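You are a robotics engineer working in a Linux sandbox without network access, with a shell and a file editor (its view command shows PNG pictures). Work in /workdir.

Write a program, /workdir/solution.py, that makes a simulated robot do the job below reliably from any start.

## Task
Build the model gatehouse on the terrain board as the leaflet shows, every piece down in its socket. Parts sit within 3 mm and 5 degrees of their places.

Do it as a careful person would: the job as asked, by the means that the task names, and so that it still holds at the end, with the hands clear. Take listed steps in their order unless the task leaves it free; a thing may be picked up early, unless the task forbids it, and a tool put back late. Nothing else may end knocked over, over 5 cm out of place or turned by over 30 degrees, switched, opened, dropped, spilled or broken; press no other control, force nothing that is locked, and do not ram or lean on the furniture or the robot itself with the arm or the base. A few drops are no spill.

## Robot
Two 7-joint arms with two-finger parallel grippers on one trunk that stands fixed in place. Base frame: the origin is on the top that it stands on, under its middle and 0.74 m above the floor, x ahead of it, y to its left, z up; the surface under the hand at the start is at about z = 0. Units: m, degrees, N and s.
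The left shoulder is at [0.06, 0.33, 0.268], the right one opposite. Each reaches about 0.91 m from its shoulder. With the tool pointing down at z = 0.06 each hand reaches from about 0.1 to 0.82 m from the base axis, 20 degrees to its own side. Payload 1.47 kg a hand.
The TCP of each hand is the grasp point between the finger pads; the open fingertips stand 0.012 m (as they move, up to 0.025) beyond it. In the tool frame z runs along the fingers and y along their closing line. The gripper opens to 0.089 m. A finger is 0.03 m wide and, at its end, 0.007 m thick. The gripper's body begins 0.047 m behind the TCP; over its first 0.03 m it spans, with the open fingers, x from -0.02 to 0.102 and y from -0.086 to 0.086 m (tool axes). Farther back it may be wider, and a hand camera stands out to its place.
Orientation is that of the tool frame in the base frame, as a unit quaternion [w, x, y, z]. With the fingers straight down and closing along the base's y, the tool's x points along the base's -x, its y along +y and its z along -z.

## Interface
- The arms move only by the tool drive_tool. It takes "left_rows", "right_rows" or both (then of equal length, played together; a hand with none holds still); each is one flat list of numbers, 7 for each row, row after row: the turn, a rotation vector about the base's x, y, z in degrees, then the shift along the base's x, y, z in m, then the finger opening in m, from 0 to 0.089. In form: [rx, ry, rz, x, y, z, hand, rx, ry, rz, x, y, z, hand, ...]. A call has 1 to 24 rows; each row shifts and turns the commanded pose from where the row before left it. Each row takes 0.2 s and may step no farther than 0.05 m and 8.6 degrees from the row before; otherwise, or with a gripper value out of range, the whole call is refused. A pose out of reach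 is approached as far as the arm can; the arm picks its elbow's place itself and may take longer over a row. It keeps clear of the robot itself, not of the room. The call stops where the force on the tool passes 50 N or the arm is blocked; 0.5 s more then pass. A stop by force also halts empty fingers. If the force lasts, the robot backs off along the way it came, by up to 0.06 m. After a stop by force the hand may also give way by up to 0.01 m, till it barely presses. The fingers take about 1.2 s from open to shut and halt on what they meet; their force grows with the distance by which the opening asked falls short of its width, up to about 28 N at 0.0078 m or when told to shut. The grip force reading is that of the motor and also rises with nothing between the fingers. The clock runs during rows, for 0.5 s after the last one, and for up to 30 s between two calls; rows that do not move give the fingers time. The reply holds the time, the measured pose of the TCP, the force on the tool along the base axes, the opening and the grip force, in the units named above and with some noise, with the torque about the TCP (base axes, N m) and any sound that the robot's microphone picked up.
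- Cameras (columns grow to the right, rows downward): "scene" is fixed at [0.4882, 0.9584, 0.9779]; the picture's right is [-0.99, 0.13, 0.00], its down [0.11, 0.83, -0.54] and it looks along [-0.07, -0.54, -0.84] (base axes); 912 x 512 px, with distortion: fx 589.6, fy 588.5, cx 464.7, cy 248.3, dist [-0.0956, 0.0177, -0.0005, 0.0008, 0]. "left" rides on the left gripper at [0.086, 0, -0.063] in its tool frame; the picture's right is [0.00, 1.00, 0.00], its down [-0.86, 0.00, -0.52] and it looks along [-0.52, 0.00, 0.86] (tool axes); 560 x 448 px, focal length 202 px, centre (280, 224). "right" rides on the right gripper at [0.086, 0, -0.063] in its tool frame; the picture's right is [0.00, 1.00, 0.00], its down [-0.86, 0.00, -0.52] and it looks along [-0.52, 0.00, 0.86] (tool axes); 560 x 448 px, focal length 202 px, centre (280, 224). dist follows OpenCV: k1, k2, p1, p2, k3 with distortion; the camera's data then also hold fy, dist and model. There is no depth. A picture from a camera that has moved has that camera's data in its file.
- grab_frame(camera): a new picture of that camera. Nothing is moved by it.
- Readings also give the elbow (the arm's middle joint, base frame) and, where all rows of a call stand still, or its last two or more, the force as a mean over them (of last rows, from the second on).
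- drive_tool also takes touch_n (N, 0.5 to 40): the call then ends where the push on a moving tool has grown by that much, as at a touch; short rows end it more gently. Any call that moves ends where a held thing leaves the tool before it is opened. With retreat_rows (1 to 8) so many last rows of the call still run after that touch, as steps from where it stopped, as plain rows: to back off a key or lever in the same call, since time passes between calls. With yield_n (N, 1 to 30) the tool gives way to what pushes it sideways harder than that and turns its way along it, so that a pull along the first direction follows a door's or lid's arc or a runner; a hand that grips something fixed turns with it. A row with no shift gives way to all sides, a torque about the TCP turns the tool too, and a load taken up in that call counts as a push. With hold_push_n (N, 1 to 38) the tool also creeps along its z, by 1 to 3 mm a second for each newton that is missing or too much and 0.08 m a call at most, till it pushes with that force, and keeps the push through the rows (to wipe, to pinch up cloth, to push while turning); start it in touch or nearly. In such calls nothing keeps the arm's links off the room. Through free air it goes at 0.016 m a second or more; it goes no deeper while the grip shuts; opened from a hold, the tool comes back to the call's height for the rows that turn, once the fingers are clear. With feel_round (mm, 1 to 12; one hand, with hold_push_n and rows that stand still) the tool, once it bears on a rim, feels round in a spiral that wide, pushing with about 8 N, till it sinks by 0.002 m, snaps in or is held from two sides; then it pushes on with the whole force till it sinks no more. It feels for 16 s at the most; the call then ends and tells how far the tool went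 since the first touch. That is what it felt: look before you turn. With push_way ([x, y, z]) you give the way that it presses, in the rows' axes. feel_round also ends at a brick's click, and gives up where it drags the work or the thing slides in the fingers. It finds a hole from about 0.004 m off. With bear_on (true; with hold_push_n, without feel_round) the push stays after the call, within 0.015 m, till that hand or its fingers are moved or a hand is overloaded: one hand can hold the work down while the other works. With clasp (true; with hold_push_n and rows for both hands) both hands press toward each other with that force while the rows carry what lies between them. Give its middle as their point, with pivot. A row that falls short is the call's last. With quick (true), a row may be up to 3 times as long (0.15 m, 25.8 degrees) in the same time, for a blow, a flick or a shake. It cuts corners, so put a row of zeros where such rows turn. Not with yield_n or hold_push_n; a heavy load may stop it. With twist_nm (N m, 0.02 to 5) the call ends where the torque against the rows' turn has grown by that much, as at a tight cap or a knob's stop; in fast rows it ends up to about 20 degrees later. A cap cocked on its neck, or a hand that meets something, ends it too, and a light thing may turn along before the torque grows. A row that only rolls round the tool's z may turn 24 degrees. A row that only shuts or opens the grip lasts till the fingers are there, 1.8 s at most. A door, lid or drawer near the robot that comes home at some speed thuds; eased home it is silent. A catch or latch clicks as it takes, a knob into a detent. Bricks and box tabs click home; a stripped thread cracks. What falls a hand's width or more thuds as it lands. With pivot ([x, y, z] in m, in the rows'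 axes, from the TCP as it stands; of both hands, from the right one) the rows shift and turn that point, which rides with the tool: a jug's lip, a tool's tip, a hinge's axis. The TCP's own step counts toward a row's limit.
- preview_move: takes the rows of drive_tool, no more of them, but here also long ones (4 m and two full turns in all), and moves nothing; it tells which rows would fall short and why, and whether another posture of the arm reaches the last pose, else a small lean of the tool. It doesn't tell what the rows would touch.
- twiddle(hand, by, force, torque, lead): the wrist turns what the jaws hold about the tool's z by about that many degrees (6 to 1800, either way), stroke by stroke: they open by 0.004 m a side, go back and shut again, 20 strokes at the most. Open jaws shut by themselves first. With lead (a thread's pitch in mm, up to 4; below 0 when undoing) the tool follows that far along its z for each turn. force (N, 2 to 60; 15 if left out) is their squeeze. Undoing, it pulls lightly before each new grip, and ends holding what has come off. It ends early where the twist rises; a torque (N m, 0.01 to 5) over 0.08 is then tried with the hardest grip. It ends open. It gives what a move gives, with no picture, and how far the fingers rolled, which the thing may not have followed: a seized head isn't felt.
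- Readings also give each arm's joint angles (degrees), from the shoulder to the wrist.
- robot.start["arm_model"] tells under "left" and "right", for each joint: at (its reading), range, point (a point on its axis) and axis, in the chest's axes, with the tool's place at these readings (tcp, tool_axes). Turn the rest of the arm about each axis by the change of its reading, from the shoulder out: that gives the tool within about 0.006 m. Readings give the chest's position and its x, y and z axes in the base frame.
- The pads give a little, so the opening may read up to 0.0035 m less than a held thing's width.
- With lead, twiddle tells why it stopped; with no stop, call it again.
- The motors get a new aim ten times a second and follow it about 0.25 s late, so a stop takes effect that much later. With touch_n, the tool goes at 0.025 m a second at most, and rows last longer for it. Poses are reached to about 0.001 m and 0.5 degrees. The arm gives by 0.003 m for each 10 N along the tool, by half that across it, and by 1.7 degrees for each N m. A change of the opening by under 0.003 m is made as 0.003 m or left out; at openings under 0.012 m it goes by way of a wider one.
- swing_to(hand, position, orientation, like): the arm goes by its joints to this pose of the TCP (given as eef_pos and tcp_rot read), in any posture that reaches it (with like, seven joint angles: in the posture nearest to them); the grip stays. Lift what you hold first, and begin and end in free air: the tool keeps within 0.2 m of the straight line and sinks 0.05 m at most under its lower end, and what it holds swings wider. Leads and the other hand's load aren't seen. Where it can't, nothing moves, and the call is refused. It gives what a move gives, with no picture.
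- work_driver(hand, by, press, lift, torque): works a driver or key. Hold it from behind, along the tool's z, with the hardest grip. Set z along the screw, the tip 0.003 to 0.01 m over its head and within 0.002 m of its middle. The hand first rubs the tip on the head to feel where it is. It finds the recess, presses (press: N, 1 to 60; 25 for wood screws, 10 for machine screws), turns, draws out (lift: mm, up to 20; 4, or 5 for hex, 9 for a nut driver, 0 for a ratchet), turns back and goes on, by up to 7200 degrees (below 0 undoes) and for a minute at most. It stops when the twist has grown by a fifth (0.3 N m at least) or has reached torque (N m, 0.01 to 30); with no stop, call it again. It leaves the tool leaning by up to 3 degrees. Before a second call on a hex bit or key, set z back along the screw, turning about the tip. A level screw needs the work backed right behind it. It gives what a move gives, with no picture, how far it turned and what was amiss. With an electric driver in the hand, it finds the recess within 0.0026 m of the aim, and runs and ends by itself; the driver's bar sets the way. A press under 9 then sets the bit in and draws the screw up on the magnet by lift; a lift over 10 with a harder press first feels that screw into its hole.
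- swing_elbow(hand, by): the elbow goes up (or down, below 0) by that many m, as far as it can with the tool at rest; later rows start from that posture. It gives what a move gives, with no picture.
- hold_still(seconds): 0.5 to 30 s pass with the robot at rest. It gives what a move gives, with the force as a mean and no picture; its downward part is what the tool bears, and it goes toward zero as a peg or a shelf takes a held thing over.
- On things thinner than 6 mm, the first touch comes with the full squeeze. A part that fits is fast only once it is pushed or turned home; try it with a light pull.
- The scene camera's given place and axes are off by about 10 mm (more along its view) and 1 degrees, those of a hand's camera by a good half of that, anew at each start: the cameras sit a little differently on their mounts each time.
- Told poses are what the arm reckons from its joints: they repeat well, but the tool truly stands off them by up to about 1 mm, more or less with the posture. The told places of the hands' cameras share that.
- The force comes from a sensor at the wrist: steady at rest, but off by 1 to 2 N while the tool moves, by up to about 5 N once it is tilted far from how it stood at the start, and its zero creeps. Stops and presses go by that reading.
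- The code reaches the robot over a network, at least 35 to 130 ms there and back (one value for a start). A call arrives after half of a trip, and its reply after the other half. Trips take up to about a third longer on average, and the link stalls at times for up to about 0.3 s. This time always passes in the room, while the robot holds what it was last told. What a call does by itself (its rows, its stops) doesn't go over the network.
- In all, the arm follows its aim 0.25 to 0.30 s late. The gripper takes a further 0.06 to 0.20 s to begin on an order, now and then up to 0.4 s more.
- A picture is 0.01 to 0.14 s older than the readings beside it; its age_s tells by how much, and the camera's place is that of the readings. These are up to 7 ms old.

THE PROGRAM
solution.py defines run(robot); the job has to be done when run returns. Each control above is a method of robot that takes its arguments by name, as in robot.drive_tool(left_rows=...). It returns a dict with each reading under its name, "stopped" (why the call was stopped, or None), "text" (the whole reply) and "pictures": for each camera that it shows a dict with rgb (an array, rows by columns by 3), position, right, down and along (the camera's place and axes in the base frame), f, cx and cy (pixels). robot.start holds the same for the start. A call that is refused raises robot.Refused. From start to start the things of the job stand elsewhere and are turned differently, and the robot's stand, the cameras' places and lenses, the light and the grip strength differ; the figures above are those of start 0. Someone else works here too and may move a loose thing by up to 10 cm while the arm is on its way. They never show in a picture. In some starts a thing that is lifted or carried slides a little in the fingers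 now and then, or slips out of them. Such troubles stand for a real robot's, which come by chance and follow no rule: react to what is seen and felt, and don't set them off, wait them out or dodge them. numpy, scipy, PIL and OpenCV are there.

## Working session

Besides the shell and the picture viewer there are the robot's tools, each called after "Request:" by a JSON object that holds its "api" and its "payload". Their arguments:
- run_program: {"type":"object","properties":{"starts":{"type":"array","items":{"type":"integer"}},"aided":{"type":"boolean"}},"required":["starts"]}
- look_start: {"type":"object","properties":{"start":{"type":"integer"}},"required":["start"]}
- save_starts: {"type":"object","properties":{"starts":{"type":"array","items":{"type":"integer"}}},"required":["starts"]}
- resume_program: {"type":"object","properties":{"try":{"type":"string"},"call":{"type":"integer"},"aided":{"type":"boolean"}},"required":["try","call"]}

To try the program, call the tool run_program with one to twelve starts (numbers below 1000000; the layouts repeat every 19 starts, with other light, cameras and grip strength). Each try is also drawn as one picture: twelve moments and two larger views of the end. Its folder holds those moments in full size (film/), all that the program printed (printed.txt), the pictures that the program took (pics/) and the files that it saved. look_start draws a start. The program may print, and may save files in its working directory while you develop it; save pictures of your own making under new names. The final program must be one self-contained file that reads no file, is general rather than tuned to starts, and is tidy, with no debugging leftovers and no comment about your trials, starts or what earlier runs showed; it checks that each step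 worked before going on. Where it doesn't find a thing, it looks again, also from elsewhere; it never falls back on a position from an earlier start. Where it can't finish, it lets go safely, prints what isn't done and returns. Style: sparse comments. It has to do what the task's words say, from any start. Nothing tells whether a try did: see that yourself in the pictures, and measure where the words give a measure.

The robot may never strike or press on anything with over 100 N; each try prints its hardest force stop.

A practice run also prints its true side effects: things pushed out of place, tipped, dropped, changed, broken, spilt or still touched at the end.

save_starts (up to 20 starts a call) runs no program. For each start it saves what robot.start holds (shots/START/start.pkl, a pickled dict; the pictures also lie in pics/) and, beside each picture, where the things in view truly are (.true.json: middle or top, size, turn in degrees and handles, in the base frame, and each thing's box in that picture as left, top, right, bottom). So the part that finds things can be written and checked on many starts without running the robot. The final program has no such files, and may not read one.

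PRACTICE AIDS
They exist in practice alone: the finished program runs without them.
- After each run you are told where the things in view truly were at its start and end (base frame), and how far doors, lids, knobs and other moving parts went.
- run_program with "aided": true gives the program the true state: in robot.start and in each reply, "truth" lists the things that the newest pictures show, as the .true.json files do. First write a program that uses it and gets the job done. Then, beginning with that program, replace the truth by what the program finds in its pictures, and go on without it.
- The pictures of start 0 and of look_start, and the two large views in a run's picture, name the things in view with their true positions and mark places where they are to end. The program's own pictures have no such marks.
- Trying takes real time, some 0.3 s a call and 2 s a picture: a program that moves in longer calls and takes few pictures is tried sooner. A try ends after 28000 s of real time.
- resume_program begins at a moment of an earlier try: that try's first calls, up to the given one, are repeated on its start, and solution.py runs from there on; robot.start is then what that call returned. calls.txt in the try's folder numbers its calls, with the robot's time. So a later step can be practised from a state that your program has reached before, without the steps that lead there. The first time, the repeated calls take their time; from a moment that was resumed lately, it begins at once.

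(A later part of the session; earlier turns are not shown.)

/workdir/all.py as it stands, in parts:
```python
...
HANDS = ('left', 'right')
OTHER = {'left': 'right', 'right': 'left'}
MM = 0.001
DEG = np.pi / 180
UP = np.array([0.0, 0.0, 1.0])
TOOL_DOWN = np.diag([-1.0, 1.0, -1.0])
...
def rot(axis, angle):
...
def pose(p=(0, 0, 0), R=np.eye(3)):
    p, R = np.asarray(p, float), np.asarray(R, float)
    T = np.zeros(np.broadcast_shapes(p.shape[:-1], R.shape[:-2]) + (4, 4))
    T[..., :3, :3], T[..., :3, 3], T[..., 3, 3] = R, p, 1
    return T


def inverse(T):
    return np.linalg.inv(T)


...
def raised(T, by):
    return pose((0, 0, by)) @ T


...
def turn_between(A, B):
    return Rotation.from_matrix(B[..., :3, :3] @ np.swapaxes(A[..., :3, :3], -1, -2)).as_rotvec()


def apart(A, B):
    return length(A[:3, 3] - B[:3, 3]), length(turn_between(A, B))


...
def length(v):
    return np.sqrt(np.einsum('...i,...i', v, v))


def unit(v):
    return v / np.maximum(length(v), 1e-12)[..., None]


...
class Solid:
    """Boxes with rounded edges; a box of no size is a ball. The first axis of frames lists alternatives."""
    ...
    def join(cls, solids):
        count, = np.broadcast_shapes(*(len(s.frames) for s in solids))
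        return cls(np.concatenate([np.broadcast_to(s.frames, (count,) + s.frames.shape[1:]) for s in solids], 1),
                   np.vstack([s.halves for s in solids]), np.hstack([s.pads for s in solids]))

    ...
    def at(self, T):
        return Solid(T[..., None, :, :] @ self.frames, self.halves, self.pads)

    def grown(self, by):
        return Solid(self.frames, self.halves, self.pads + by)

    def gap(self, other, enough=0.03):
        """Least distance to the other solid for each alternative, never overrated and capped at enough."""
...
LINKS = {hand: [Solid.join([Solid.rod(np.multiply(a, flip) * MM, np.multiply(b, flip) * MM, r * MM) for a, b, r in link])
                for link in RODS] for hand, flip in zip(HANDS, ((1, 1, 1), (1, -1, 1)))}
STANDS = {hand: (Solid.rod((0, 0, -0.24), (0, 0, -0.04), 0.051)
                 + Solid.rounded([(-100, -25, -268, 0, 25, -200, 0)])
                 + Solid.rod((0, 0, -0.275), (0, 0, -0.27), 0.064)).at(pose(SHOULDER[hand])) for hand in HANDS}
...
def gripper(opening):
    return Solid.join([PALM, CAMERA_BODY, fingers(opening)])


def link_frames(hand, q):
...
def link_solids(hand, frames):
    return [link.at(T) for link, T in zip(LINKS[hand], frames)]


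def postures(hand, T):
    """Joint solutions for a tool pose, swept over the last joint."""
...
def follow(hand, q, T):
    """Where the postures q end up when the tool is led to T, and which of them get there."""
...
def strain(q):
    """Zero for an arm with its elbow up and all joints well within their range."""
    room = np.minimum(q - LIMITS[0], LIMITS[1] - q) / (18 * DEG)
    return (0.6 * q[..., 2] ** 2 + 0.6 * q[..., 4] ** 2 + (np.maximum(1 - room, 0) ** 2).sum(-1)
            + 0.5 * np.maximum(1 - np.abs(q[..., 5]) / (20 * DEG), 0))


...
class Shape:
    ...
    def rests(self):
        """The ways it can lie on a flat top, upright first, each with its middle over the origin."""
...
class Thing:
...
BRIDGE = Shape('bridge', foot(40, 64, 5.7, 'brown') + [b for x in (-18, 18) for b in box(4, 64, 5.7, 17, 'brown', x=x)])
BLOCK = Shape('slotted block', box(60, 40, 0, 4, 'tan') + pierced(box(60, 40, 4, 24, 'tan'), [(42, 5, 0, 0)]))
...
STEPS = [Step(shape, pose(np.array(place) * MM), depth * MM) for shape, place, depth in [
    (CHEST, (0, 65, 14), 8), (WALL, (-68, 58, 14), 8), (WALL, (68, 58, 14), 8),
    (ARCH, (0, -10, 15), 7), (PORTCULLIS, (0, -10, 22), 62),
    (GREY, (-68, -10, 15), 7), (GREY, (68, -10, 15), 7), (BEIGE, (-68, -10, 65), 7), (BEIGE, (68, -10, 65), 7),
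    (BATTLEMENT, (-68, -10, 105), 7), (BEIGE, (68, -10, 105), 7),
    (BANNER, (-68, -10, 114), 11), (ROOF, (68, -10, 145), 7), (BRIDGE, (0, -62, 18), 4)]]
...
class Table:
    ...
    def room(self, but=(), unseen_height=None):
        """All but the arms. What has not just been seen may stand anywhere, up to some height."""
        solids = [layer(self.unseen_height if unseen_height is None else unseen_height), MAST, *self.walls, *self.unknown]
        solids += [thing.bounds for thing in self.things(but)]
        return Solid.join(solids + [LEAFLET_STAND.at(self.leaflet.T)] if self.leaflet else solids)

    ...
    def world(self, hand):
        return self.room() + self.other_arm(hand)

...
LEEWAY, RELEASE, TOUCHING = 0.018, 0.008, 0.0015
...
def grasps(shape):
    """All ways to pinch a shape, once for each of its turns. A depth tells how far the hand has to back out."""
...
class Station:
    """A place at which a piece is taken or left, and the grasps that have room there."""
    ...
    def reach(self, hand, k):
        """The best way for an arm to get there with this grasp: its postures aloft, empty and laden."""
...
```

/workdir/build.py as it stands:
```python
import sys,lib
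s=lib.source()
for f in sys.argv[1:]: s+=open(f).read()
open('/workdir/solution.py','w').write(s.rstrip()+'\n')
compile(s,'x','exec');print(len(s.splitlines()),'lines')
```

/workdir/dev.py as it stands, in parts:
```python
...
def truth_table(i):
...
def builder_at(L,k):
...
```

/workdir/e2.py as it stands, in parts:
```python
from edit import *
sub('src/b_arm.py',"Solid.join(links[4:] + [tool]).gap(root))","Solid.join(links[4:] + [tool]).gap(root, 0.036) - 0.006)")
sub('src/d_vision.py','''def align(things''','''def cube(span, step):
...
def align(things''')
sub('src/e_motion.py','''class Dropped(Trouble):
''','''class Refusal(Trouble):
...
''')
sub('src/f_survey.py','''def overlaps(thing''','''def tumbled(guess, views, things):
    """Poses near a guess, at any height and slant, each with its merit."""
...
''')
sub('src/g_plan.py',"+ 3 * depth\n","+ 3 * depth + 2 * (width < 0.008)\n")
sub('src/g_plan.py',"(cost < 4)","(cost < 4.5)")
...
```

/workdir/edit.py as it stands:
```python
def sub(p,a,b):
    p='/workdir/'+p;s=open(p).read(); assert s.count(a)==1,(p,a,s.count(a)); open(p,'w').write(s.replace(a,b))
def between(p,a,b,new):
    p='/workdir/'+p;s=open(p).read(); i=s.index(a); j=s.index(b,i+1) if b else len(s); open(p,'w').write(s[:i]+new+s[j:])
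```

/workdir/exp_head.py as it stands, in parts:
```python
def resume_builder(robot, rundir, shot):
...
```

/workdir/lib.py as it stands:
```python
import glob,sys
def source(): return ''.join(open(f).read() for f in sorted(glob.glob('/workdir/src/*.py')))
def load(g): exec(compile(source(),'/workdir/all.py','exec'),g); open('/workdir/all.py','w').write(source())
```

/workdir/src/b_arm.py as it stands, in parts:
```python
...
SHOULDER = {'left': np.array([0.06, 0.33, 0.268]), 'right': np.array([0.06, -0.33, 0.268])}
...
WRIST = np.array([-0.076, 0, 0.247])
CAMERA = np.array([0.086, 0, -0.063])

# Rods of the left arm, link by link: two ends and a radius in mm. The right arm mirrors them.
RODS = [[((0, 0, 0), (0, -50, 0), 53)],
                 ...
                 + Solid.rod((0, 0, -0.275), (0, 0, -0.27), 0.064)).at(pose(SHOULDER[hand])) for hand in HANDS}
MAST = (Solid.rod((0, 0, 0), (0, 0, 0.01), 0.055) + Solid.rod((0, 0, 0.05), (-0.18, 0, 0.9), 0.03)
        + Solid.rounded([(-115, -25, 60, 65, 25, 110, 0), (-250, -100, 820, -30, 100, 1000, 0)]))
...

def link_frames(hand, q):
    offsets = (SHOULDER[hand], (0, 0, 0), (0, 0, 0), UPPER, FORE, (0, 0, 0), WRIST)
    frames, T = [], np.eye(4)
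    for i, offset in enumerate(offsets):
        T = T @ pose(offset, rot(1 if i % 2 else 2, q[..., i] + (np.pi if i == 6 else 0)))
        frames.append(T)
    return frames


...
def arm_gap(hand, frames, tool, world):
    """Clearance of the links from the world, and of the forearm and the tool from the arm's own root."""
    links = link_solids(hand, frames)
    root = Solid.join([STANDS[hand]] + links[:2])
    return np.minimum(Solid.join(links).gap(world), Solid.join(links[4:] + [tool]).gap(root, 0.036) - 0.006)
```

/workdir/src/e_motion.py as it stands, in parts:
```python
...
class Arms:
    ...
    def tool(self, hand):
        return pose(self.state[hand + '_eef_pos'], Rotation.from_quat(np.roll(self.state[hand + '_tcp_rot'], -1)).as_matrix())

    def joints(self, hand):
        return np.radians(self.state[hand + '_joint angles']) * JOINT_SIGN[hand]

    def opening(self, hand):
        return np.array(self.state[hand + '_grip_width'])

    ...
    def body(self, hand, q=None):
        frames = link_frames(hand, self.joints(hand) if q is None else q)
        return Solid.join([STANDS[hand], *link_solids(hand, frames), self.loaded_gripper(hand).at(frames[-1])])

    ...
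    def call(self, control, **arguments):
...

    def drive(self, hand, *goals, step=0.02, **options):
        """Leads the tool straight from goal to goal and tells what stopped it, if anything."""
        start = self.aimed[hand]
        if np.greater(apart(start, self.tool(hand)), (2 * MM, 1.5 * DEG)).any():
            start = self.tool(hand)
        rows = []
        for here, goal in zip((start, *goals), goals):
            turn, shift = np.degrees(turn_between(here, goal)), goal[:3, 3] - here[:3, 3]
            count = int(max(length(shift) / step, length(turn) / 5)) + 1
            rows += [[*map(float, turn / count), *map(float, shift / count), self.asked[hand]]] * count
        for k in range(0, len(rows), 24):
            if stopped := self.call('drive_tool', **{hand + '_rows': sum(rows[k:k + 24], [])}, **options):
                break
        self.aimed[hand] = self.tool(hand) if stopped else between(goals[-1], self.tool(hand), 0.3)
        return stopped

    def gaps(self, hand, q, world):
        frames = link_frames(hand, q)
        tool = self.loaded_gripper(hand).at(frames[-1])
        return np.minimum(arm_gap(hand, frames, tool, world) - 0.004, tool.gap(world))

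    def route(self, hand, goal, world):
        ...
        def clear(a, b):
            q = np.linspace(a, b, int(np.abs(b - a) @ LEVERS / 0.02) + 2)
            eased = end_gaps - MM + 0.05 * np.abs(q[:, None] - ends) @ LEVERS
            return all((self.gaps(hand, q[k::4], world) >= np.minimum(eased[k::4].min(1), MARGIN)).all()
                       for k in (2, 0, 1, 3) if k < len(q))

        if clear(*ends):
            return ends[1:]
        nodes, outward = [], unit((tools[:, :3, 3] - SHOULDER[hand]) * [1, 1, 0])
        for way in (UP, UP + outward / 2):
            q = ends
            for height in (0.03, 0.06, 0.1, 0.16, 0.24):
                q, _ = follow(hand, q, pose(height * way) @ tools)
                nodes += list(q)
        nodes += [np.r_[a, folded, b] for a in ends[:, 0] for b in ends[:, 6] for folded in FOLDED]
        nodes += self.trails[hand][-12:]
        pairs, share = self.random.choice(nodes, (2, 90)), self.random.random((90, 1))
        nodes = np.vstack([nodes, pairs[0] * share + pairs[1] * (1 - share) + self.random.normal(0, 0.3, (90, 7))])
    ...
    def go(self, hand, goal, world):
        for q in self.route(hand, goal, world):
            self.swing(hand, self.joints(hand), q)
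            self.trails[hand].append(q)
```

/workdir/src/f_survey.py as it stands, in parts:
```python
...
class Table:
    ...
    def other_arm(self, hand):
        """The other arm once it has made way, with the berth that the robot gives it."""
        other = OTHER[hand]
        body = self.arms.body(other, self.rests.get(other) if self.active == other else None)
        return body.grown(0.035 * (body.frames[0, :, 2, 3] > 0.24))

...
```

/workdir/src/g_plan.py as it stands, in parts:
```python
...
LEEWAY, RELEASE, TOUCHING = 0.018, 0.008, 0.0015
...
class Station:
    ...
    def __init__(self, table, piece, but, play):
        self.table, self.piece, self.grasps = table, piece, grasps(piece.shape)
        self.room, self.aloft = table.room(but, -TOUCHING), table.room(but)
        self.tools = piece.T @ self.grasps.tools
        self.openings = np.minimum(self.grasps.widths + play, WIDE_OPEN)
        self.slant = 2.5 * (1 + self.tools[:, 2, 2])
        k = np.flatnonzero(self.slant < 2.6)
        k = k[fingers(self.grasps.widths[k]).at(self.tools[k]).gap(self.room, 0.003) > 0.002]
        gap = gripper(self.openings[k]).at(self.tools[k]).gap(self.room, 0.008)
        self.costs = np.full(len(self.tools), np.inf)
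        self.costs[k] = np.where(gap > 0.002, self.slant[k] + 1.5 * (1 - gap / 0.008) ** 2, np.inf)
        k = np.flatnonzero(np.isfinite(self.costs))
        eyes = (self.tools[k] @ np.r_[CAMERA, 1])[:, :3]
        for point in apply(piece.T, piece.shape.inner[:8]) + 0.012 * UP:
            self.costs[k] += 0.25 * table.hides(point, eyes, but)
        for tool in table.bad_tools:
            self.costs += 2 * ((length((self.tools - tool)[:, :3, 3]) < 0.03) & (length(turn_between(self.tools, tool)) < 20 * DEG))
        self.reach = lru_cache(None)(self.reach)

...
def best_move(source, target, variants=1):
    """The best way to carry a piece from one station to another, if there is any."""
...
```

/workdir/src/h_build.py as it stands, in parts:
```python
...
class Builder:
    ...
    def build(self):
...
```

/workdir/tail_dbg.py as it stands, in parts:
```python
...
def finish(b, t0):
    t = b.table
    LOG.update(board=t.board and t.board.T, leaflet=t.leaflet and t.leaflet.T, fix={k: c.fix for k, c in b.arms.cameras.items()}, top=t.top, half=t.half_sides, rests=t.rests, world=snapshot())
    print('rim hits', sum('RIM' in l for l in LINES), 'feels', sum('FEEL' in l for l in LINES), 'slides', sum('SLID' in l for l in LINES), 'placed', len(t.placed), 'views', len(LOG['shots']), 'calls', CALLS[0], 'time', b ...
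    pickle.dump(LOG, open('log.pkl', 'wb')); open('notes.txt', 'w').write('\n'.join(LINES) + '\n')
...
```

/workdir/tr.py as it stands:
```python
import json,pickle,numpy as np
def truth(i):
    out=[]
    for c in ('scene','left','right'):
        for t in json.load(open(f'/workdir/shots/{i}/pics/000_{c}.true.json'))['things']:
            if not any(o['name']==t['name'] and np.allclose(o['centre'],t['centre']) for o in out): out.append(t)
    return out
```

```bash
cd /workdir && export OMP_NUM_THREADS=1 && cat > t37.py <<'E'
from dev import *
L=pickle.load(open('runs/019_start5/log.pkl','rb'));b=builder_at(L,121);t=b.table;a=b.arms
print({h:np.degrees(a.joints(h)).round().tolist() for h in HANDS},{h:np.degrees(t.rests[h]).round().tolist() for h in HANDS})
P=pickle.load(open('runs/021_start5/prev.pkl','rb'))
for h,s,p,y,T,txt in P:
    q=postures(h,T)
    if not len(q): continue
    if s==-1 and h=='right' and p not in (0,): continue
    F=link_frames(h,q);tool=gripper(a.opening(h)).at(F[-1]);links=link_solids(h,F)
    o=a.body(OTHER[h]);go=Solid.join(links+[tool]).gap(o,.1)
    orest=a.body(OTHER[h],t.rests[OTHER[h]]);gr=Solid.join(links+[tool]).gap(orest,.1)
    own=Solid.join(links[4:]+[tool]).gap(Solid.join([STANDS[h]]+links[:2]),.1)
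    g=np.minimum(go,own);k=g.argmax()
    print(h,s,p,y,'other',round(go[k]*1000),'rest',round(gr.max()*1000),'own',round(own[k]*1000),np.degrees(q[k]).round().astype(int).tolist(),'OK' if 'another posture' in txt or 'every row' in txt else 'no')
E
python3 t37.py
```

```text
{'left': [-21.0, 6.0, -9.0, 141.0, 2.0, 33.0, -133.0], 'right': [0.0, -30.0, 0.0, 110.0, -0.0, 100.0, 0.0]} {'left': [144.0, -15.0, 14.0, 72.0, 4.0, 123.0, -5.0], 'right': [0.0, -30.0, 0.0, 110.0, 0.0, 100.0, 0.0]}
left 1 -15 -24 other 100 rest 100 own 44 [-85, 84, 96, 167, 112, -88, -99] OK
left 1 -15 -16 other 100 rest 100 own 52 [-83, 88, 95, 166, 111, -91, -98] OK
left 1 -15 -8 other 100 rest 100 own 60 [-114, -85, 84, 164, -112, -85, 83] OK
left 1 -15 0 other 100 rest 100 own 67 [-115, -86, 84, 162, -112, -87, 84] OK
left 1 0 -24 other 100 rest 100 own 14 [144, 17, -164, 168, -170, -28, 150] no
left 1 0 -16 other 100 rest 100 own 22 [143, 16, -162, 167, -170, -28, 151] OK
left 1 0 -8 other 100 rest 100 own 29 [-38, -14, 20, 165, -170, -28, 152] OK
left 1 0 0 other 100 rest 100 own 37 [-93, 75, 106, 176, 107, -76, -97] OK
left -1 -15 -24 other 100 rest 100 own -13 [-85, 84, 96, 167, 112, -88, 81] no
left -1 -15 -16 other 100 rest 100 own -6 [-83, 88, 95, 166, 111, -91, 82] no
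left -1 -15 -8 other 100 rest 100 own 1 [97, -79, -85, 163, 113, -83, 78] no
left -1 -15 0 other 100 rest 100 own 9 [-82, 82, 95, 162, 112, -86, 79] no
left -1 0 -24 other 100 rest 100 own -32 [-114, 42, 126, 175, 129, -45, 60] no
left -1 0 -16 other 100 rest 100 own -28 [-108, 47, 120, 175, 124, -49, 66] no
left -1 0 -8 other 100 rest 100 own -22 [-99, 62, 112, 176, 114, -63, 77] no
left -1 0 0 other 100 rest 100 own -15 [-93, 75, 106, 176, 107, -76, 83] no
right 1 -15 -24 other 44 rest 44 own 100 [113, 80, -82, 71, 88, 97, 43] no
right 1 -15 -16 other 34 rest 52 own 100 [109, 102, -113, 71, 122, 118, 47] no
right 1 -15 -8 other 27 rest 60 own 100 [-72, -101, 68, 70, 120, 117, 47] no
right 1 -15 0 other 21 rest 67 own 100 [-73, -100, 69, 69, 119, 116, 46] no
right 1 0 -24 other 14 rest 14 own 100 [108, 53, -42, 80, 38, 61, 59] no
right 1 0 -16 other 22 rest 22 own 100 [-73, -54, 138, 80, 38, 61, 58] OK
right 1 0 -8 other 29 rest 29 own 100 [107, 54, -42, 79, 38, 62, 58] OK
right 1 0 0 other 37 rest 34 own 100 [99, 50, -31, 79, 28, 58, 62] OK
right 1 15 -24 other -35 rest -35 own 100 [-67, -51, 141, 85, 19, 51, 74] no
right 1 15 -16 other -28 rest -28 own 100 [112, 52, -39, 85, 19, 51, 74] no
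right 1 15 -8 other -21 rest -21 own 100 [-69, -52, 141, 84, 19, 51, 73] no
right 1 15 0 other -14 rest -14 own 100 [-69, -52, 141, 84, 19, 51, 72] no
right 1 30 -24 other -79 rest -61 own 100 [-65, -52, 144, 86, -4, 49, 94] no
right 1 30 -16 other -77 rest -63 own 100 [-56, -59, 131, 86, 14, 49, 83] no
right 1 30 -8 other -72 rest -64 own 100 [-50, -68, 118, 85, 32, 53, 72] no
right 1 30 0 other -66 rest -64 own 100 [-57, -59, 130, 86, 14, 49, 81] no
right -1 0 -24 other -32 rest -32 own 100 [41, 108, 118, 78, -115, 112, -71] no
right -1 0 -16 other -28 rest -28 own 100 [40, 107, 117, 77, -114, 111, -72] no
right -1 0 -8 other -22 rest -22 own 100 [113, 61, -55, 78, 50, 67, -127] no
right -1 0 0 other -15 rest -15 own 100 [-68, -61, 125, 77, 51, 68, -128] no
```

```bash
cd /workdir && export OMP_NUM_THREADS=1 && cat edit.py && cat > t38.py <<'E'
from dev import *
L=pickle.load(open('runs/019_start5/log.pkl','rb'));b=builder_at(L,121);t=b.table;a=b.arms
a.held['left']=None
seat=Thing(BRIDGE,b.seat(13))
S=Station(t,seat,[],RELEASE);K=np.flatnonzero(np.isfinite(S.costs));print(len(K))
for k in K[K<len(S.costs)//2]:
    g=inverse(seat.T)@S.tools[k]
    G=gripper(S.openings[k])
    col=min(G.at(raised(S.tools[k],z)).gap(STANDS['left']+LINKS['left'][0].at(link_frames('left',t.rests['left'])[0]),.1)[0] for z in np.arange(0,.2,.01))
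    if col<.012: continue
    rs=[S.reach(h,k) for h in HANDS]
    print(k,(g[:3,3]*1000).round(1),g[:3,0].round(2),g[:3,2].round(2),'w',round(S.grasps.widths[k]*1000),'st',round(S.costs[k],2),'gr',round(S.grasps.costs[k],2),'gap',G.at(S.tools[k]).gap(S.room).round(4),'col',round(col*1000),[r and round(r.cost,1) for r in rs])
E
python3 t38.py; grep -n "STEP 13" -A40 runs/019_start5/notes.txt | cut -c1-220 | head -70
```

```text
def sub(p,a,b):
    p='/workdir/'+p;s=open(p).read(); assert s.count(a)==1,(p,a,s.count(a)); open(p,'w').write(s.replace(a,b))
def between(p,a,b,new):
    p='/workdir/'+p;s=open(p).read(); i=s.index(a); j=s.index(b,i+1) if b else len(s); open(p,'w').write(s[:i]+new+s[j:])
111
341:STEP 13 bridge t=734 left cost 7.3 at [0.44, 0.06, 0.01] grasp [0.0, 20.0, 33.8] z [0.0, 0.0, -1.0] final True
342-  picture 109 left
343-  sees bridge True [0.3, -0.9, 0.0] 0.4 0.81
344-  drive [-0.3, -0.6, -80.1] miss [0.1, 0.0, -0.4] [0.3, -0.1, -0.3] F [-0.2, -0.6, -0.3] w 58.0 
345-  picture 110 left
346-  sees bridge False [0.0, 0.0, 0.0] 0.0 0.04
347-! take Trouble the bridge is not where it was
348-  drive [-0.0, -0.1, 75.5] miss [-0.4, -0.0, 0.5] [-0.2, -0.0, -0.0] F [-0.2, -0.6, -0.6] w 58.0 
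349-  picture 111 left
350-  picture 112 left
351-  picture 113 left
352-  picture 114 left
353-  study bridge [0.412, 0.144, 0.008] -> 0.93 [0.412, 0.144, 0.008] cpu 119
354-  FOUND bridge [0.412, 0.144, 0.008] up [0.0, 0.0, 1.0]
355-  picture 115 left
356-  model moved [-0.4, -0.0, 0.0] 0.0 rest [-0.0, -0.0, -0.7] [-0.1, 0.2, -0.0] ev 0.76
357-  picture 116 left
358-  model moved [-0.7, 0.4, 0.0] 0.2 rest [0.0, 0.0, -0.8] [-0.3, 0.1, -0.0] ev 0.83
359-  seated 0 True views 2 merit 0.54
360-  seated 1 True views 2 merit 0.66
361-  seated 2 True views 2 merit 0.70
362-  seated 3 True views 2 merit 0.65
363-  seated 4 True views 2 merit 0.72
364-  seated 9 True views 2 merit 0.73
365-  seated 11 True views 2 merit 0.61
366-  seated 12 True views 2 merit 0.65
367-  picture 117 left
368-  model moved [0.4, -0.2, 0.0] -0.1 rest [0.0, 0.0, -0.5] [0.0, -0.2, -0.0] ev 0.77
369-  seated 8 True views 2 merit 0.67
370-  seated 10 True views 2 merit 0.63
371-  picture 118 left
372-  model moved [0.2, 0.3, 0.0] 0.1 rest [-0.0, 0.0, 0.2] [0.2, 0.0, -0.0] ev 0.72
373-  seated 5 True views 2 merit 0.54
374-  seated 7 True views 2 merit 0.79
375-  picture 119 left
376-  model moved [-0.6, -0.4, 0.0] 0.1 rest [-0.0, -0.0, 0.4] [-0.4, 0.2, -0.0] ev 0.66
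377-  seated 6 True views 2 merit 0.73
378-  done inspect
379:STEP 13 bridge t=800 left cost 7.3 at [0.41, 0.14, 0.01] grasp [-0.0, -20.0, 33.8] z [0.0, 0.0, -1.0] final True
380-  picture 120 left
381-  sees bridge True [-0.3, 0.1, -0.0] -0.0 0.83
382-  drive [-0.5, -0.2, -80.0] miss [-0.1, -0.3, 0.5] [0.1, -0.1, -0.1] F [-0.6, -0.5, -0.3] w 58.0 
383-  picture 121 left
384-  sees bridge True [-0.2, -0.3, 0.0] 0.0 0.81
385-  drive [-0.1, -0.0, -26.1] miss [-0.2, 0.1, 0.2] [0.3, -0.1, -0.1] F [-0.6, -0.6, -0.3] w 58.0 
386-  drive [0.0, 0.0, 110.0] miss [-0.4, 0.1, -0.3] [0.1, 0.1, 0.0] F [-0.4, -0.4, -0.1] w 40.0 
387-  !call swing_to the robot refused a move (it found no way there; nothing moved) left from [-31.0, -15.0, -3.0, 139.0, -42.0, 15.0, -66.0] to [-42.0, -26.0, 6.0, 140.0, -83.0, -17.0, -1.0] other [0.0, -30.0, 0.0, 110
388-  !call swing_to the robot refused a move (it found no way there; nothing moved) left from [-39.0, -26.0, 3.0, 141.0, -79.0, -16.0, -6.0] to [-53.0, -37.0, 13.0, 142.0, -124.0, -49.0, 63.0] other [0.0, -30.0, 0.0, 11
389-  !call swing_to the robot refused a move (it found no way there; nothing moved) left from [-66.0, -48.0, 21.0, 144.0, -164.0, -82.0, 127.0] to [-63.0, -45.0, 26.0, 159.0, -160.0, -65.0, 127.0] other [0.0, -30.0, 0.0
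390-  !call swing_to the robot refused a move (it found no way there; nothing moved) left from [-65.0, -46.0, 24.0, 151.0, -162.0, -73.0, 126.0] to [-63.0, -45.0, 26.0, 159.0, -160.0, -65.0, 127.0] other [0.0, -30.0, 0.0
391-! place Refusal the robot refused a move (it found no way there; nothing moved)
392-  !call swing_to the robot refused a move (it found no way there; nothing moved) left from [-60.0, -33.0, 16.0, 141.0, -123.0, -46.0, 61.0] to [-57.0, -20.0, 11.0, 135.0, -82.0, -14.0, -5.0] other [0.0, -30.0, 0.0, 1
393-  !call swing_to the robot refused a move (it found no way there; nothing moved) left from [-54.0, -20.0, 9.0, 135.0, -81.0, -14.0, -6.0] to [-52.0, -7.0, 6.0, 129.0, -41.0, 18.0, -72.0] other [0.0, -30.0, 0.0, 110.0
394-  picture 122 left
395-  held kept [-0.1, -0.1, 0.7] [-0.0, 0.1, -0.0] ev [0.77, 0.87] true-fit [0.6, 0.0, -0.9] zspan 1.0
396-  drive [0.1, -0.4, -84.7] miss [0.3, -0.3, -0.5] [-0.1, -0.0, -0.2] F [-0.5, -0.7, -0.5] w 40.0 
397-  picture 123 left
398-  held kept [0.0, 0.1, 0.8] [-0.0, 0.2, -0.1] ev [0.83, 0.87] true-fit [0.9, 0.7, -0.5] zspan -0.0
399-  drive [-0.2, -0.1, -33.0] miss [0.6, -0.5, 7.0] [0.1, -0.0, -0.1] F [-0.8, -0.5, 0.4] w 40.0 TOUCH
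400-  drive [0.0, 0.0, 105.5] miss [-0.2, 0.4, -0.4] [0.0, 0.0, 0.0] F [-0.6, -0.7, -0.6] w 48.1 
401-  picture 124 left
402-  sees bridge True [0.7, 0.6, 0.0] -0.3 0.81
403-  done set_down
404-  done put_aside
405-  picture 125 left
406-  model moved [0.7, 0.2, 0.0] -0.2 rest [0.0, 0.0, -0.6] [-0.1, 0.1, -0.0] ev 0.78
407-  picture 126 left
408-  model moved [-0.4, 0.1, 0.0] 0.1 rest [-0.0, 0.0, -0.5] [-0.2, -0.1, -0.0] ev 0.72
409-  seated 0 True views 2 merit 0.61
410-  seated 1 True views 2 merit 0.71
```

```bash
cd /workdir && export OMP_NUM_THREADS=1 && sed -i 's/for k in K\[K<len(S.costs)\/\/2\]:/for k in K:/' t38.py && python3 t38.py
```

```text
111
6833 [  0.  -16.   33.8] [ 0.  1. -0.] [-0. -0. -1.] w 40 st 2.01 gr 2.13 gap [0.0046] col 16 [np.float64(5.7), None]
6834 [  0.  -16.   37.8] [ 0.  1. -0.] [-0. -0. -1.] w 40 st 1.51 gr 3.79 gap [0.0046] col 16 [np.float64(5.7), None]
6842 [  0.  -20.   33.8] [ 0.  1. -0.] [-0. -0. -1.] w 40 st 1.61 gr 2.39 gap [0.0058] col 14 [np.float64(5.9), None]
6843 [  0.  -20.   37.8] [ 0.  1. -0.] [-0. -0. -1.] w 40 st 1.0 gr 4.12 gap [0.0086] col 14 [np.float64(5.8), None]
```

```bash
cd /workdir && cat > exp_b5.py <<'E'
def run(robot):
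    b = resume_builder(robot, '019_start5', 121); t, a = b.table, b.arms
    seat = b.seat(13); print(seat[:3, 3]); out = []
    def at(y, z, yaw=0, x=0): return raised(seat @ pose((x * MM, y * MM, .0338), rot(2, -np.pi / 2 + yaw * DEG) @ TOOL_DOWN), z)
    def ask(h, *Ts):
        rows = []
        for S, T in zip((a.tool(h), *Ts), Ts): rows += [*np.degrees(turn_between(S, T)), *(T - S)[:3, 3], float(a.opening(h))]
        try: return robot.preview_move(**{h + '_rows': [float(x) for x in rows]})['text'][:170]
        except robot.Refused as e: return 'REF ' + str(e)
    def probe(h):
        for y in (-20, -18, -16, -14, -12, -8):
            print(h, y, ask(h, at(y, .24), *[at(y, z) for z in (.2, .16, .14, .12, .1, .08, .04, 0)]))
        for y in (-20, -18, -16):
            print(h, 'around', y, ask(h, at(-4, .24), *[at(-4, z) for z in (.2, .16, .14, .12, .1, .08, .04, 0)], at(y, 0)))
    a.drive('left', raised(a.tool('left'), max(0.2 - a.tool('left')[2, 3], 0.01)))
    q0 = np.radians([[-63, -45, 26, 159, -160, -65, 127]])
    q = q0
    for s in np.linspace(0, 1, 12): q, ok = follow('left', q, at(-20 + 16 * s, .16 + .09 * s))
    print(np.degrees(q).round(), ok, np.degrees(a.joints('left')).round())
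    try:
        a.go('left', q[0], t.world('left')); print(np.degrees(a.joints('left')).round(), a.tool('left')[:3, 3]); probe('left')
    except Trouble as e: print(e)
    for q1 in (144, 100):
        rest = t.rests['left'].copy(); rest[0] = q1 * DEG; t.rests['left'] = rest
        try:
            if q1 == 100:
                a.drive('right', raised(a.tool('right'), .02)); a.go('right', t.rests['right'], t.room() + a.body('left'))
            a.go('left', rest, t.room() + a.body('right'))
            Q = postures('right', at(-4, .25)); q = Q[strain(Q).argmin()]
            a.go('right', q, t.room() + a.body('left').grown(.015)); print(q1, np.degrees(a.joints('right')).round(), a.tool('right')[:3, 3]); probe('right')
        except Trouble as e: print(e)
E
python3 build.py tail_dbg.py exp_head.py exp_b5.py; sed -n 485,500p runs/019_start5/calls.txt | cut -c1-200; ls shots | tr '\n' ' '
```

```text
1994 lines
485 786.0 s grab_frame
486 789.6 s swing_to
487 790.6 s hold_still
488 790.7 s grab_frame
489 792.9 s swing_to
490 794.0 s hold_still
491 794.1 s grab_frame
492 796.4 s swing_to
493 799.0 s swing_to
494 800.1 s hold_still
495 800.2 s grab_frame
496 803.6 s drive_tool
497 806.1 s swing_to
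498 808.5 s swing_to
499 809.5 s hold_still
500 809.6 s grab_frame
0 1 10 11 12 13 14 15 16 17 18 2 3 4 5 6 7 8 9 
```

Request:
{"api": "resume_program", "payload": {"try": "019_start5", "call": 494, "aided": true}}

```text
start 5: the program ran to its end; ended at 842 s after 47 calls; force stops 0; side effects: none; picture: runs/022_start5/film.png
truly, at the start (base frame, m): grey tower storey middle [0.487, 0.704, 0.029], turned -27.0 degrees; grey tower storey middle [0.108, 0.164, 0.029], turned -98.0 degrees; beige tower storey middle [0.034, 0.475, 0.024], turned 50.0 degrees; beige tower storey middle [0.177, -0.067, 0.024], turned -8.0 degrees; beige tower storey middle [0.365, 0.101, 0.024], turned -93.0 degrees; battlement middle [0.345, 0.516, 0.015], turned -112.0 degrees; yellow banner middle [0.385, 0.622, 0.039], turned -91.0 degrees; red roof middle [0.435, 0.202, 0.029], turned -106.0 degrees; gate arch middle [0.322, 0.754, 0.035], turned 108.0 degrees; portcullis middle [0.187, 0.62, 0.044], turned -115.0 degrees; curtain wall middle [0.47, 0.54, 0.027], turned 41.0 degrees; curtain wall middle [0.332, 0.026, 0.027], turned 77.0 degrees; wooden bridge middle [0.44, 0.065, 0.009], turned 12.0 degrees; treasure chest middle [0.244, -0.153, 0.014], turned 167.0 degrees; slotted block middle [0.187, 0.62, 0.012], turned -115.0 degrees; masking tape middle [0.68, -0.15, 0.013], turned -75.0 degrees
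truly, at the end (base frame, m): grey tower storey middle [0.256, 0.368, 0.044], turned 90.0 degrees; grey tower storey middle [0.255, 0.232, 0.044], turned 180.0 degrees; beige tower storey middle [0.255, 0.232, 0.129], turned 0.0 degrees; beige tower storey middle [0.255, 0.231, 0.089], turned -90.0 degrees; beige tower storey middle [0.256, 0.367, 0.089], turned -90.0 degrees; battlement middle [0.256, 0.368, 0.12], turned -90.0 degrees; yellow banner middle [0.256, 0.368, 0.153], turned -90.0 degrees; red roof middle [0.255, 0.232, 0.174], turned 180.0 degrees; gate arch middle [0.255, 0.299, 0.05], turned 90.0 degrees; portcullis middle [0.256, 0.299, 0.062], turned -90.0 degrees; curtain wall middle [0.323, 0.368, 0.041], turned 90.0 degrees; curtain wall middle [0.323, 0.232, 0.041], turned 90.0 degrees; wooden bridge middle [0.411, 0.144, 0.009], turned 12.0 degrees; treasure chest middle [0.33, 0.3, 0.028], turned -90.0 degrees; terrain board middle [0.265, 0.3, 0.011], turned -90.0 degrees
[[ -65.  -45.   23.  138. -164.  -84.  130.]] [ True] [-37. -20. -18. 138.  12.  86.  34.]
[ -66.  -45.   23.  138. -164.  -84.  129.] [0.1989 0.2991 0.302 ]
left -20 left hand would fall short: row 3, 4, 5, 6, 7, 8, 9 (row 3: the arm would meet the robot's body; short by 0.005 m and 0.0 degrees; no clear posture reaches the last pose 
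left -18 left hand would fall short: row 4, 5, 6, 7, 8, 9 (row 4: the arm would meet the robot's body; short by 0.009 m and 0.0 degrees; another posture of the arm reaches the las
left -16 every row is in reach
left -14 every row is in reach
left -12 every row is in reach
left -8 every row is in reach
left around -20 every row is in reach
left around -18 every row is in reach
left around -16 every row is in reach
144 [74. 38.  2. 49. -1. 92. 76.] [0.2196 0.2872 0.31  ]
right -20 right hand would fall short: row 1, 2, 3, 4, 5, 6, 7, 8, 9 (row 1: the arm would meet the other arm; short by 0.043 m and 0.0 degrees; no clear posture reaches the last p
right -18 right hand would fall short: row 1, 2, 3, 4, 5, 6, 7, 8, 9 (row 1: the arm would meet the other arm; short by 0.041 m and 0.0 degrees; no clear posture reaches the last p
right -16 right hand would fall short: row 1, 2, 3, 4, 5, 6, 7, 8, 9 (row 1: the arm would meet the other arm; short by 0.039 m and 0.0 degrees; no clear posture reaches the last p
right -14 right hand would fall short: row 1, 2, 3, 4, 5, 6, 7, 8, 9 (row 1: the arm would meet the other arm; short by 0.038 m and 0.0 degrees; no clear posture reaches the last p
right -12 right hand would fall short: row 1, 2, 3, 4, 5, 6, 7, 8, 9 (row 1: the arm would meet the other arm; short by 0.036 m and 0.0 degrees; no clear posture reaches the last p
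right -8 right hand would fall short: row 1, 2, 3, 4, 5, 6, 7, 8, 9 (row 1: the arm would meet the other arm; short by 0.033 m and 0.0 degrees; no clear posture reaches the last p
right around -20 right hand would fall short: row 1, 2, 3, 4, 5, 6, 7, 8, 9, 10 (row 1: the arm would meet the other arm; short by 0.03 m and 0.0 degrees; no clear posture reaches the las
right around -18 right hand would fall short: row 1, 2, 3, 4, 5, 6, 7, 8, 9, 10 (row 1: the arm would meet the other arm; short by 0.03 m and 0.0 degrees; no clear posture reaches the las
right around -16 right hand would fall short: row 1, 2, 3, 4, 5, 6, 7, 8, 9, 10 (row 1: the arm would meet the other arm; short by 0.03 m and 0.0 degrees; no clear posture reaches the las
the arm did not get where it should ()
```

```bash
cd /workdir && export OMP_NUM_THREADS=1 && cat t18.py && nproc && (python3 t18.py 0 1 2 3 4 5 6 7 8 9 > o1.txt 2>&1 & python3 t18.py 10 11 12 13 14 15 16 17 18 > o2.txt 2>&1; wait; cat o1.txt o2.txt | cut -c1-220)
```

```text
from dev import *
import sys
def fake_builder(t):
    b=Builder.__new__(Builder);b.table=t;b.arms=t.arms;return b
if __name__=='__main__':
  for i in map(int,sys.argv[1:]):
    t=truth_table(i);b=fake_builder(t);t0=time.time();msg=[]
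    for n,(shape,p,depth) in enumerate(STEPS):
        C=[x for x in t.loose if x.shape is shape]
        for hop in range(3):
            if not C: msg.append('?');break
            try: m,final=b.plan(n,C)
            except Trouble: msg.append(f'{shape.name[:4]}:NONE{C[0].middle[:2].round(2)}');t.loose.remove(C[0]);break
            g=grasps(shape).tools[m.take];tilt=np.degrees(np.arccos(-g[2,2]))*np.sign(g[2,0]);t.active=m.hand
            msg.append(f'{shape.name[:4]}:{m.hand[0]}{m.cost:.1f}'+(f'/{tilt:.0f}' if abs(tilt)>1 else '')+('' if final else '>'))
            t.loose.remove(m.source.piece)
            if final: break
            t.loose.append(m.target.piece);C=[m.target.piece]
        t.placed[n]=Thing(shape,b.seat(n))
    print(i,' '.join(msg),round(time.time()-t0),flush=True)
1
0 ches:l2.1 curt:l0.9 curt:r1.5 gate:l1.3 port:l3.9 grey:l1.8 grey:l2.0 beig:l0.8 beig:l0.9 batt:l1.0 beig:r1.1 bann:l3.1/30 roof:l1.8/-15 brid:l3.0 32
1 ches:r2.4 curt:r1.0 curt:l1.2 gate:l1.1 port:l4.0 grey:l1.9 grey:l1.9 beig:l0.8 beig:l0.9 batt:l1.1 beig:l1.9/-30 bann:l3.5/45 roof:l1.4 brid:l3.4 38
2 ches:l1.9 curt:l1.0 curt:l1.0 gate:l1.4/-15 port:l4.1 grey:l2.0 grey:l2.1 beig:l1.1 beig:l1.2 batt:l1.7/15 beig:r1.9/-15 bann:l3.3/-30 roof:l1.5 brid:l5.3/15 39
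3 ches:r3.1/15 curt:l1.2 curt:l0.9 gate:l1.0 port:l4.0 grey:l1.8 grey:l1.9 beig:l0.9 beig:l0.9 batt:l1.1 beig:l1.7/-30 bann:l2.9/15 roof:l1.9/-15 brid:l3.4 39
4 ches:r1.8 curt:l1.1 curt:l1.2 gate:l1.2 port:l4.1 grey:r2.2 grey:l2.3 beig:l1.1 beig:l0.8 batt:l2.0/-30 beig:l1.0 bann:l2.9/-30 roof:l1.5 brid:l5.5 34
5 ches:l2.1 curt:l1.1 curt:l0.9 gate:l1.6/-15 port:l4.5 grey:l2.7 grey:r2.1 beig:l1.8/-15 beig:l1.3/-15 batt:l1.3/-15 beig:l2.0/-30 bann:l2.9/15 roof:l1.5 brid:l6.9 56
6 ches:r1.8 curt:r0.8 curt:r1.0 gate:l1.4 port:l5.3/15 grey:l2.0 grey:l2.6/-15 beig:l0.8 beig:l0.9 batt:l0.9 beig:l1.4/-15 bann:r3.0/30 roof:r1.4 brid:r2.9 41
7 ches:r1.7 curt:r0.9 curt:r1.0 gate:l2.3/-15 port:r4.7 grey:r2.0 grey:r3.2/15 beig:r0.9 beig:r0.8 batt:r1.0 beig:r0.9 bann:r3.3/15 roof:r1.4 brid:r7.6/30> brid:r3.0 35
8 ches:r1.7 curt:r0.9 curt:l1.2 gate:l1.2 port:l5.5/-30 grey:l1.8 grey:l1.8 beig:l0.8 beig:l0.9 batt:l1.0 beig:l1.0 bann:l2.9/15 roof:r1.8 brid:r4.3/30 29
9 ches:r1.9 curt:l1.3 curt:l3.1/-30 gate:l1.3 port:l4.1 grey:r2.2 grey:l2.6/15 beig:l1.1 beig:l0.9 batt:l1.2 beig:l1.2/-15 bann:l2.9/-30 roof:l1.4 brid:l4.9/-15 41
10 ches:r3.1/-15 curt:r1.0 curt:l1.3/-15 gate:l1.1 port:l4.0 grey:l1.9 grey:l2.5/-15 beig:l0.9 beig:l1.1 batt:l1.0 beig:r1.9/-15 bann:r3.1/30 roof:r2.0 brid:r7.3> brid:l4.0 60
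11 ches:l2.4/15 curt:r2.2/15 curt:r4.1/45 gate:r2.2/-30 port:r4.1 grey:r1.9 grey:l2.1 beig:l0.8 beig:l1.7/30 batt:l0.9 beig:r2.0/30 bann:r3.0/15 roof:r1.3 brid:r2.7/-15 34
12 ches:r2.0 curt:r1.0 curt:l2.2/-15 gate:l1.3/15 port:l4.4 grey:l1.9 grey:l1.9 beig:r1.2 beig:r1.4/-15 batt:r1.0 beig:l2.3/-30 bann:l3.3/30 roof:r1.7 brid:r2.8/-15 52
13 ches:r2.0 curt:r1.0 curt:r1.9/-15 gate:r1.0 port:l4.6 grey:r2.2 grey:l4.1/-30 beig:l0.7 beig:l0.8 batt:l1.0 beig:l1.2/15 bann:l3.0/30 roof:r1.7 brid:r3.1/-15 44
14 ches:l1.8 curt:l0.9 curt:l1.1 gate:l1.5/-15 port:l4.0 grey:l2.3 grey:l2.1 beig:l1.1 beig:l0.9 batt:l1.2 beig:l1.0 bann:l2.9/-30 roof:l1.6/-15 brid:l4.9/-15 31
15 ? curt:r1.2 curt:l1.3 gate:l1.4/-15 port:l4.3 grey:l2.9 grey:r3.4/15 beig:r1.0/-15 beig:r0.9 batt:r1.3/15 beig:l1.2 bann:l4.1/-30 roof:l1.4 brid:r3.8 44
16 ches:r1.8 curt:r0.9 curt:l1.7 gate:l1.0 port:l3.9 grey:l1.8 grey:l2.0 beig:l0.8 beig:l0.8 batt:l1.1 beig:l0.9 bann:l2.8/15 roof:r2.1/-15 brid:r4.9 27
17 ? curt:r1.2 curt:r1.2 gate:l1.7/-15 port:l4.3 grey:l1.9 grey:l1.8 beig:l0.9 beig:l0.9 ? beig:l1.0 bann:l2.9/15 roof:l1.4 brid:l2.9 26
18 ches:r4.7/-30 curt:r1.2/-15 curt:l1.3 gate:l1.0 port:l3.9 grey:l2.0 grey:l2.3/-15 beig:l0.8 beig:l0.8 batt:l1.1 beig:r1.1 bann:l3.7/45 roof:r1.7 brid:r3.4/-15 36
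```

```bash
cd /workdir && export OMP_NUM_THREADS=1 && cat o1.txt o2.txt > base18.txt && python3 - <<'E'
from edit import *
sub('src/b_arm.py',"gap(root, 0.036) - 0.006)","gap(root, 0.03 + OWN_BERTH) - OWN_BERTH)")
sub('src/b_arm.py',"CAMERA = np.array([0.086, 0, -0.063])\n","CAMERA = np.array([0.086, 0, -0.063])\nOWN_BERTH, OTHER_BERTH = 0.016, 0.035\n")
sub('src/f_survey.py',"body.grown(0.035 * (body.frames[0, :, 2, 3] > 0.24))","body.grown(np.where(body.frames[0, :, 2, 3] > 0.24, OTHER_BERTH, OWN_BERTH))")
E
timeout 570 python3 t18.py 5 6 7 9 10 11 12 13 15 18 4 2 | cut -c1-220
```

```text
5 ches:l2.1 curt:l1.1 curt:l0.9 gate:l1.6/-15 port:l4.5 grey:l2.7 grey:r2.1 beig:l1.8/-15 beig:l1.3/-15 batt:l1.3/-15 beig:l2.0/-30 bann:l2.9/15 roof:l1.5 brid:l101.2> brid:l101.8> brid:l101.3> 157
6 ches:r1.8 curt:r0.8 curt:r1.0 gate:l1.4 port:l5.2/15 grey:l2.0 grey:l2.6/-15 beig:l0.8 beig:l0.9 batt:l0.9 beig:l1.4/-15 bann:r3.0/30 roof:r1.4 brid:r2.9 39
7 ches:r1.7 curt:r0.9 curt:r1.0 gate:l2.3/-15 port:r4.7 grey:r2.0 grey:r3.6/15 beig:r0.9 beig:r0.8 batt:r1.0 beig:r0.9 bann:r3.3/15 roof:r1.4 brid:r7.6/30> brid:r3.0 36
9 ches:r1.9 curt:l1.3 curt:l3.2/-30 gate:l1.3 port:l4.1 grey:r2.2 grey:l2.6/15 beig:l1.1 beig:l0.9 batt:l1.2 beig:l1.2/-15 bann:l2.9/-30 roof:l1.4 brid:l4.9/-15 40
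10 ches:r3.1/-15 curt:r1.0 curt:l1.3/-15 gate:l1.1 port:l4.0 grey:l1.9 grey:l2.5/-15 beig:l0.9 beig:l1.1 batt:l1.0 beig:r1.9/-15 bann:r3.1/30 roof:r2.0 brid:l7.4/15> brid:l3.7 60
11 ches:l2.4/15 curt:r2.3/15 curt:r4.1/45 gate:r2.2/-30 port:r4.1 grey:r1.9 grey:l2.1 beig:l0.8 beig:l1.7/30 batt:l0.9 beig:r2.0/30 bann:r3.0/15 roof:r1.3 brid:r2.7/-15 35
12 ches:r2.0 curt:r1.0 curt:l2.2/-15 gate:l1.3/15 port:l4.4 grey:l1.9 grey:l1.9 beig:r1.2 beig:r1.4/-15 batt:r1.0 beig:l2.3/-30 bann:l3.3/30 roof:r1.7 brid:r2.8/-15 55
13 ches:r2.0 curt:r1.0 curt:r1.9/-15 gate:r1.0 port:l4.6 grey:r2.2 grey:l4.1/-30 beig:l0.7 beig:l0.8 batt:l1.0 beig:l1.2/15 bann:l3.0/30 roof:r1.7 brid:r3.1/-15 45
15 ? curt:r1.2 curt:l1.3 gate:l1.4/-15 port:l4.3 grey:l2.9 grey:r3.7/15 beig:r1.0/-15 beig:r0.9 batt:r1.3/15 beig:l1.2 bann:l4.1/-30 roof:l1.4 brid:r3.8 40
18 ches:r5.0/-30 curt:r1.2/-15 curt:l1.3 gate:l1.0 port:l3.9 grey:l2.0 grey:l2.3/-15 beig:l0.8 beig:l0.8 batt:l1.1 beig:r1.1 bann:l3.8/45 roof:r1.7 brid:r3.4/-15 32
```

```bash
cd /workdir && export OMP_NUM_THREADS=1 && python3 - <<'E'
from edit import *
sub('src/g_plan.py',"gap = gripper(self.openings[k]).at(self.tools[k]).gap(self.room, 0.008)","gap = gripper(self.openings[k]).at(self.tools[k]).gap(self.room + COLUMNS, 0.008)")
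sub('src/b_arm.py',"MAST = (","COLUMNS = Solid.join(STANDS.values()).grown(OWN_BERTH + 0.002)\nMAST = (")
E
cat > t39.py <<'E'
from dev import *
t=truth_table(5);b=Builder.__new__(Builder);b.table=t;b.arms=t.arms
for n in range(13): t.placed[n]=Thing(STEPS[n].shape,b.seat(n))
P=[x for x in t.loose if x.shape is BRIDGE];t.loose=P+[x for x in t.loose if x.shape is BLOCK]
for dx in (0,-1,1,-2):
    B=t.board.T.copy();D=pose((dx*MM,0,0))
    for x in [t.board,*t.placed.values()]: x.T=D@x.T
    seat=Thing(BRIDGE,b.seat(13));print(seat.T[:3,3].round(4))
    S=Station(t,seat,P,RELEASE);K=np.flatnonzero(np.isfinite(S.costs))
    for k in K:
        g=inverse(seat.T)@S.tools[k];G=gripper(S.openings[k]);rs=[S.reach(h,k) for h in HANDS]
        if any(rs): print(k,(g[:3,3]*1000).round(1),g[:3,0].round(2),'w',round(S.grasps.widths[k]*1000),'st',round(S.costs[k],2),'gr',round(S.grasps.costs[k],2),'gap',G.at(S.tools[k]).gap(S.room).round(4),[r and round(r.cost,1) for r in rs])
    m=best_move(Station(t,P[0],P,LEEWAY),S,4);print(len(K),m and m.cost)
    for x in [t.board,*t.placed.values()]: x.T=inverse(D)@x.T
E
python3 t39.py
```

```text
[0.203 0.3   0.018]
6834 [  0.  -16.   37.8] [0. 1. 0.] w 40 st 2.06 gr 3.79 gap [0.0021] [np.float64(17.1), None]
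1 15.13046072626892
[0.202 0.3   0.018]
1 None
[0.204 0.3   0.018]
6834 [  0.  -16.   37.8] [0. 1. 0.] w 40 st 2.06 gr 3.79 gap [0.0021] [np.float64(15.0), None]
1 14.087045594806847
[0.201 0.3   0.018]
0 None
```

```bash
cd /workdir && export OMP_NUM_THREADS=1 && python3 - <<'E'
from edit import *
sub('src/b_arm.py',"OWN_BERTH, OTHER_BERTH = 0.016, 0.035","OWN_BERTH, OTHER_BERTH = 0.012, 0.035")
sub('src/b_arm.py',"grown(OWN_BERTH + 0.002)","grown(OWN_BERTH)")
between('src/e_motion.py','    def drive(self','    def gaps(','''    def lead(self, hand, goals, step, options):
        start = self.aimed[hand]
        if np.greater(apart(start, self.tool(hand)), (2 * MM, 1.5 * DEG)).any():
            start = self.tool(hand)
        rows = []
        for here, goal in zip((start, *goals), goals):
            turn, shift = np.degrees(turn_between(here, goal)), goal[:3, 3] - here[:3, 3]
            count = int(max(length(shift) / step, length(turn) / 5)) + 1
            rows += [[*map(float, turn / count), *map(float, shift / count), self.asked[hand]]] * count
        for k in range(0, len(rows), 24):
            if stopped := self.call('drive_tool', **{hand + '_rows': sum(rows[k:k + 24], [])}, **options):
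                break
        self.aimed[hand] = self.tool(hand) if stopped else between(goals[-1], self.tool(hand), 0.3)
        return stopped

    def drive(self, hand, *goals, step=0.02, **options):
        """Leads the tool straight from goal to goal and tells what stopped it, if anything."""
        stopped = self.lead(hand, goals, step, options)
        tool = self.tool(hand)
        if not stopped and apart(tool, goals[-1])[0] > 0.01:
            # The robot halts near its own shoulder, but gets by a little farther out.
            out = pose(4 * MM * outward(hand, tool))
            stopped = self.lead(hand, (out @ tool, out @ between(tool, goals[-1], 0.5), goals[-1]), step, options)
        return stopped

''')
sub('src/e_motion.py',"""        nodes, outward = [], unit((tools[:, :3, 3] - SHOULDER[hand]) * [1, 1, 0])
        for way in (UP, UP + outward / 2):""","""        nodes = []
        for way in (UP, UP + outward(hand, tools) / 2):""")
sub('src/b_arm.py',"def link_frames(","""def outward(hand, tool):
    return unit((tool[..., :3, 3] - SHOULDER[hand]) * [1, 1, 0])


def link_frames(""")
E
python3 t39.py; cat > exp_go.py <<'E'
def run(robot):
    b = resume_builder(robot, RUN, SHOT); b.table.survey = lambda: None
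    t0 = time.time()
    try:
        PREP(b); b.build(); b.finish()
    except Exception: print(traceback.format_exc()[-600:])
    finish(b, t0)
E
cat > exp_cfg.py <<'E'
RUN, SHOT = '019_start5', 119
def PREP(b): pass
E
python3 build.py tail_dbg.py exp_head.py exp_cfg.py exp_go.py
```

```text
[0.203 0.3   0.018]
6834 [  0.  -16.   37.8] [0. 1. 0.] w 40 st 2.06 gr 3.79 gap [0.0021] [np.float64(8.7), None]
6842 [  0.  -20.   33.8] [0. 1. 0.] w 40 st 1.47 gr 2.39 gap [0.0049] [np.float64(17.0), None]
6843 [  0.  -20.   37.8] [0. 1. 0.] w 40 st 1.19 gr 4.12 gap [0.0051] [np.float64(17.0), None]
5 10.91136095056693
[0.202 0.3   0.018]
6834 [  0.  -16.   37.8] [0. 1. 0.] w 40 st 2.06 gr 3.79 gap [0.0021] [np.float64(10.7), None]
5 11.940042055728455
[0.204 0.3   0.018]
6834 [  0.  -16.   37.8] [0. 1. 0.] w 40 st 2.06 gr 3.79 gap [0.0021] [np.float64(6.6), None]
6842 [  0.  -20.   33.8] [0. 1. 0.] w 40 st 1.47 gr 2.39 gap [0.0049] [np.float64(14.9), None]
6843 [  0.  -20.   37.8] [0. 1. 0.] w 40 st 1.19 gr 4.12 gap [0.0051] [np.float64(14.9), None]
7 9.876669055035014
[0.201 0.3   0.018]
6834 [  0.  -16.   37.8] [0. 1. 0.] w 40 st 2.06 gr 3.79 gap [0.0021] [np.float64(12.8), None]
4 12.98577937379659
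1987 lines
```

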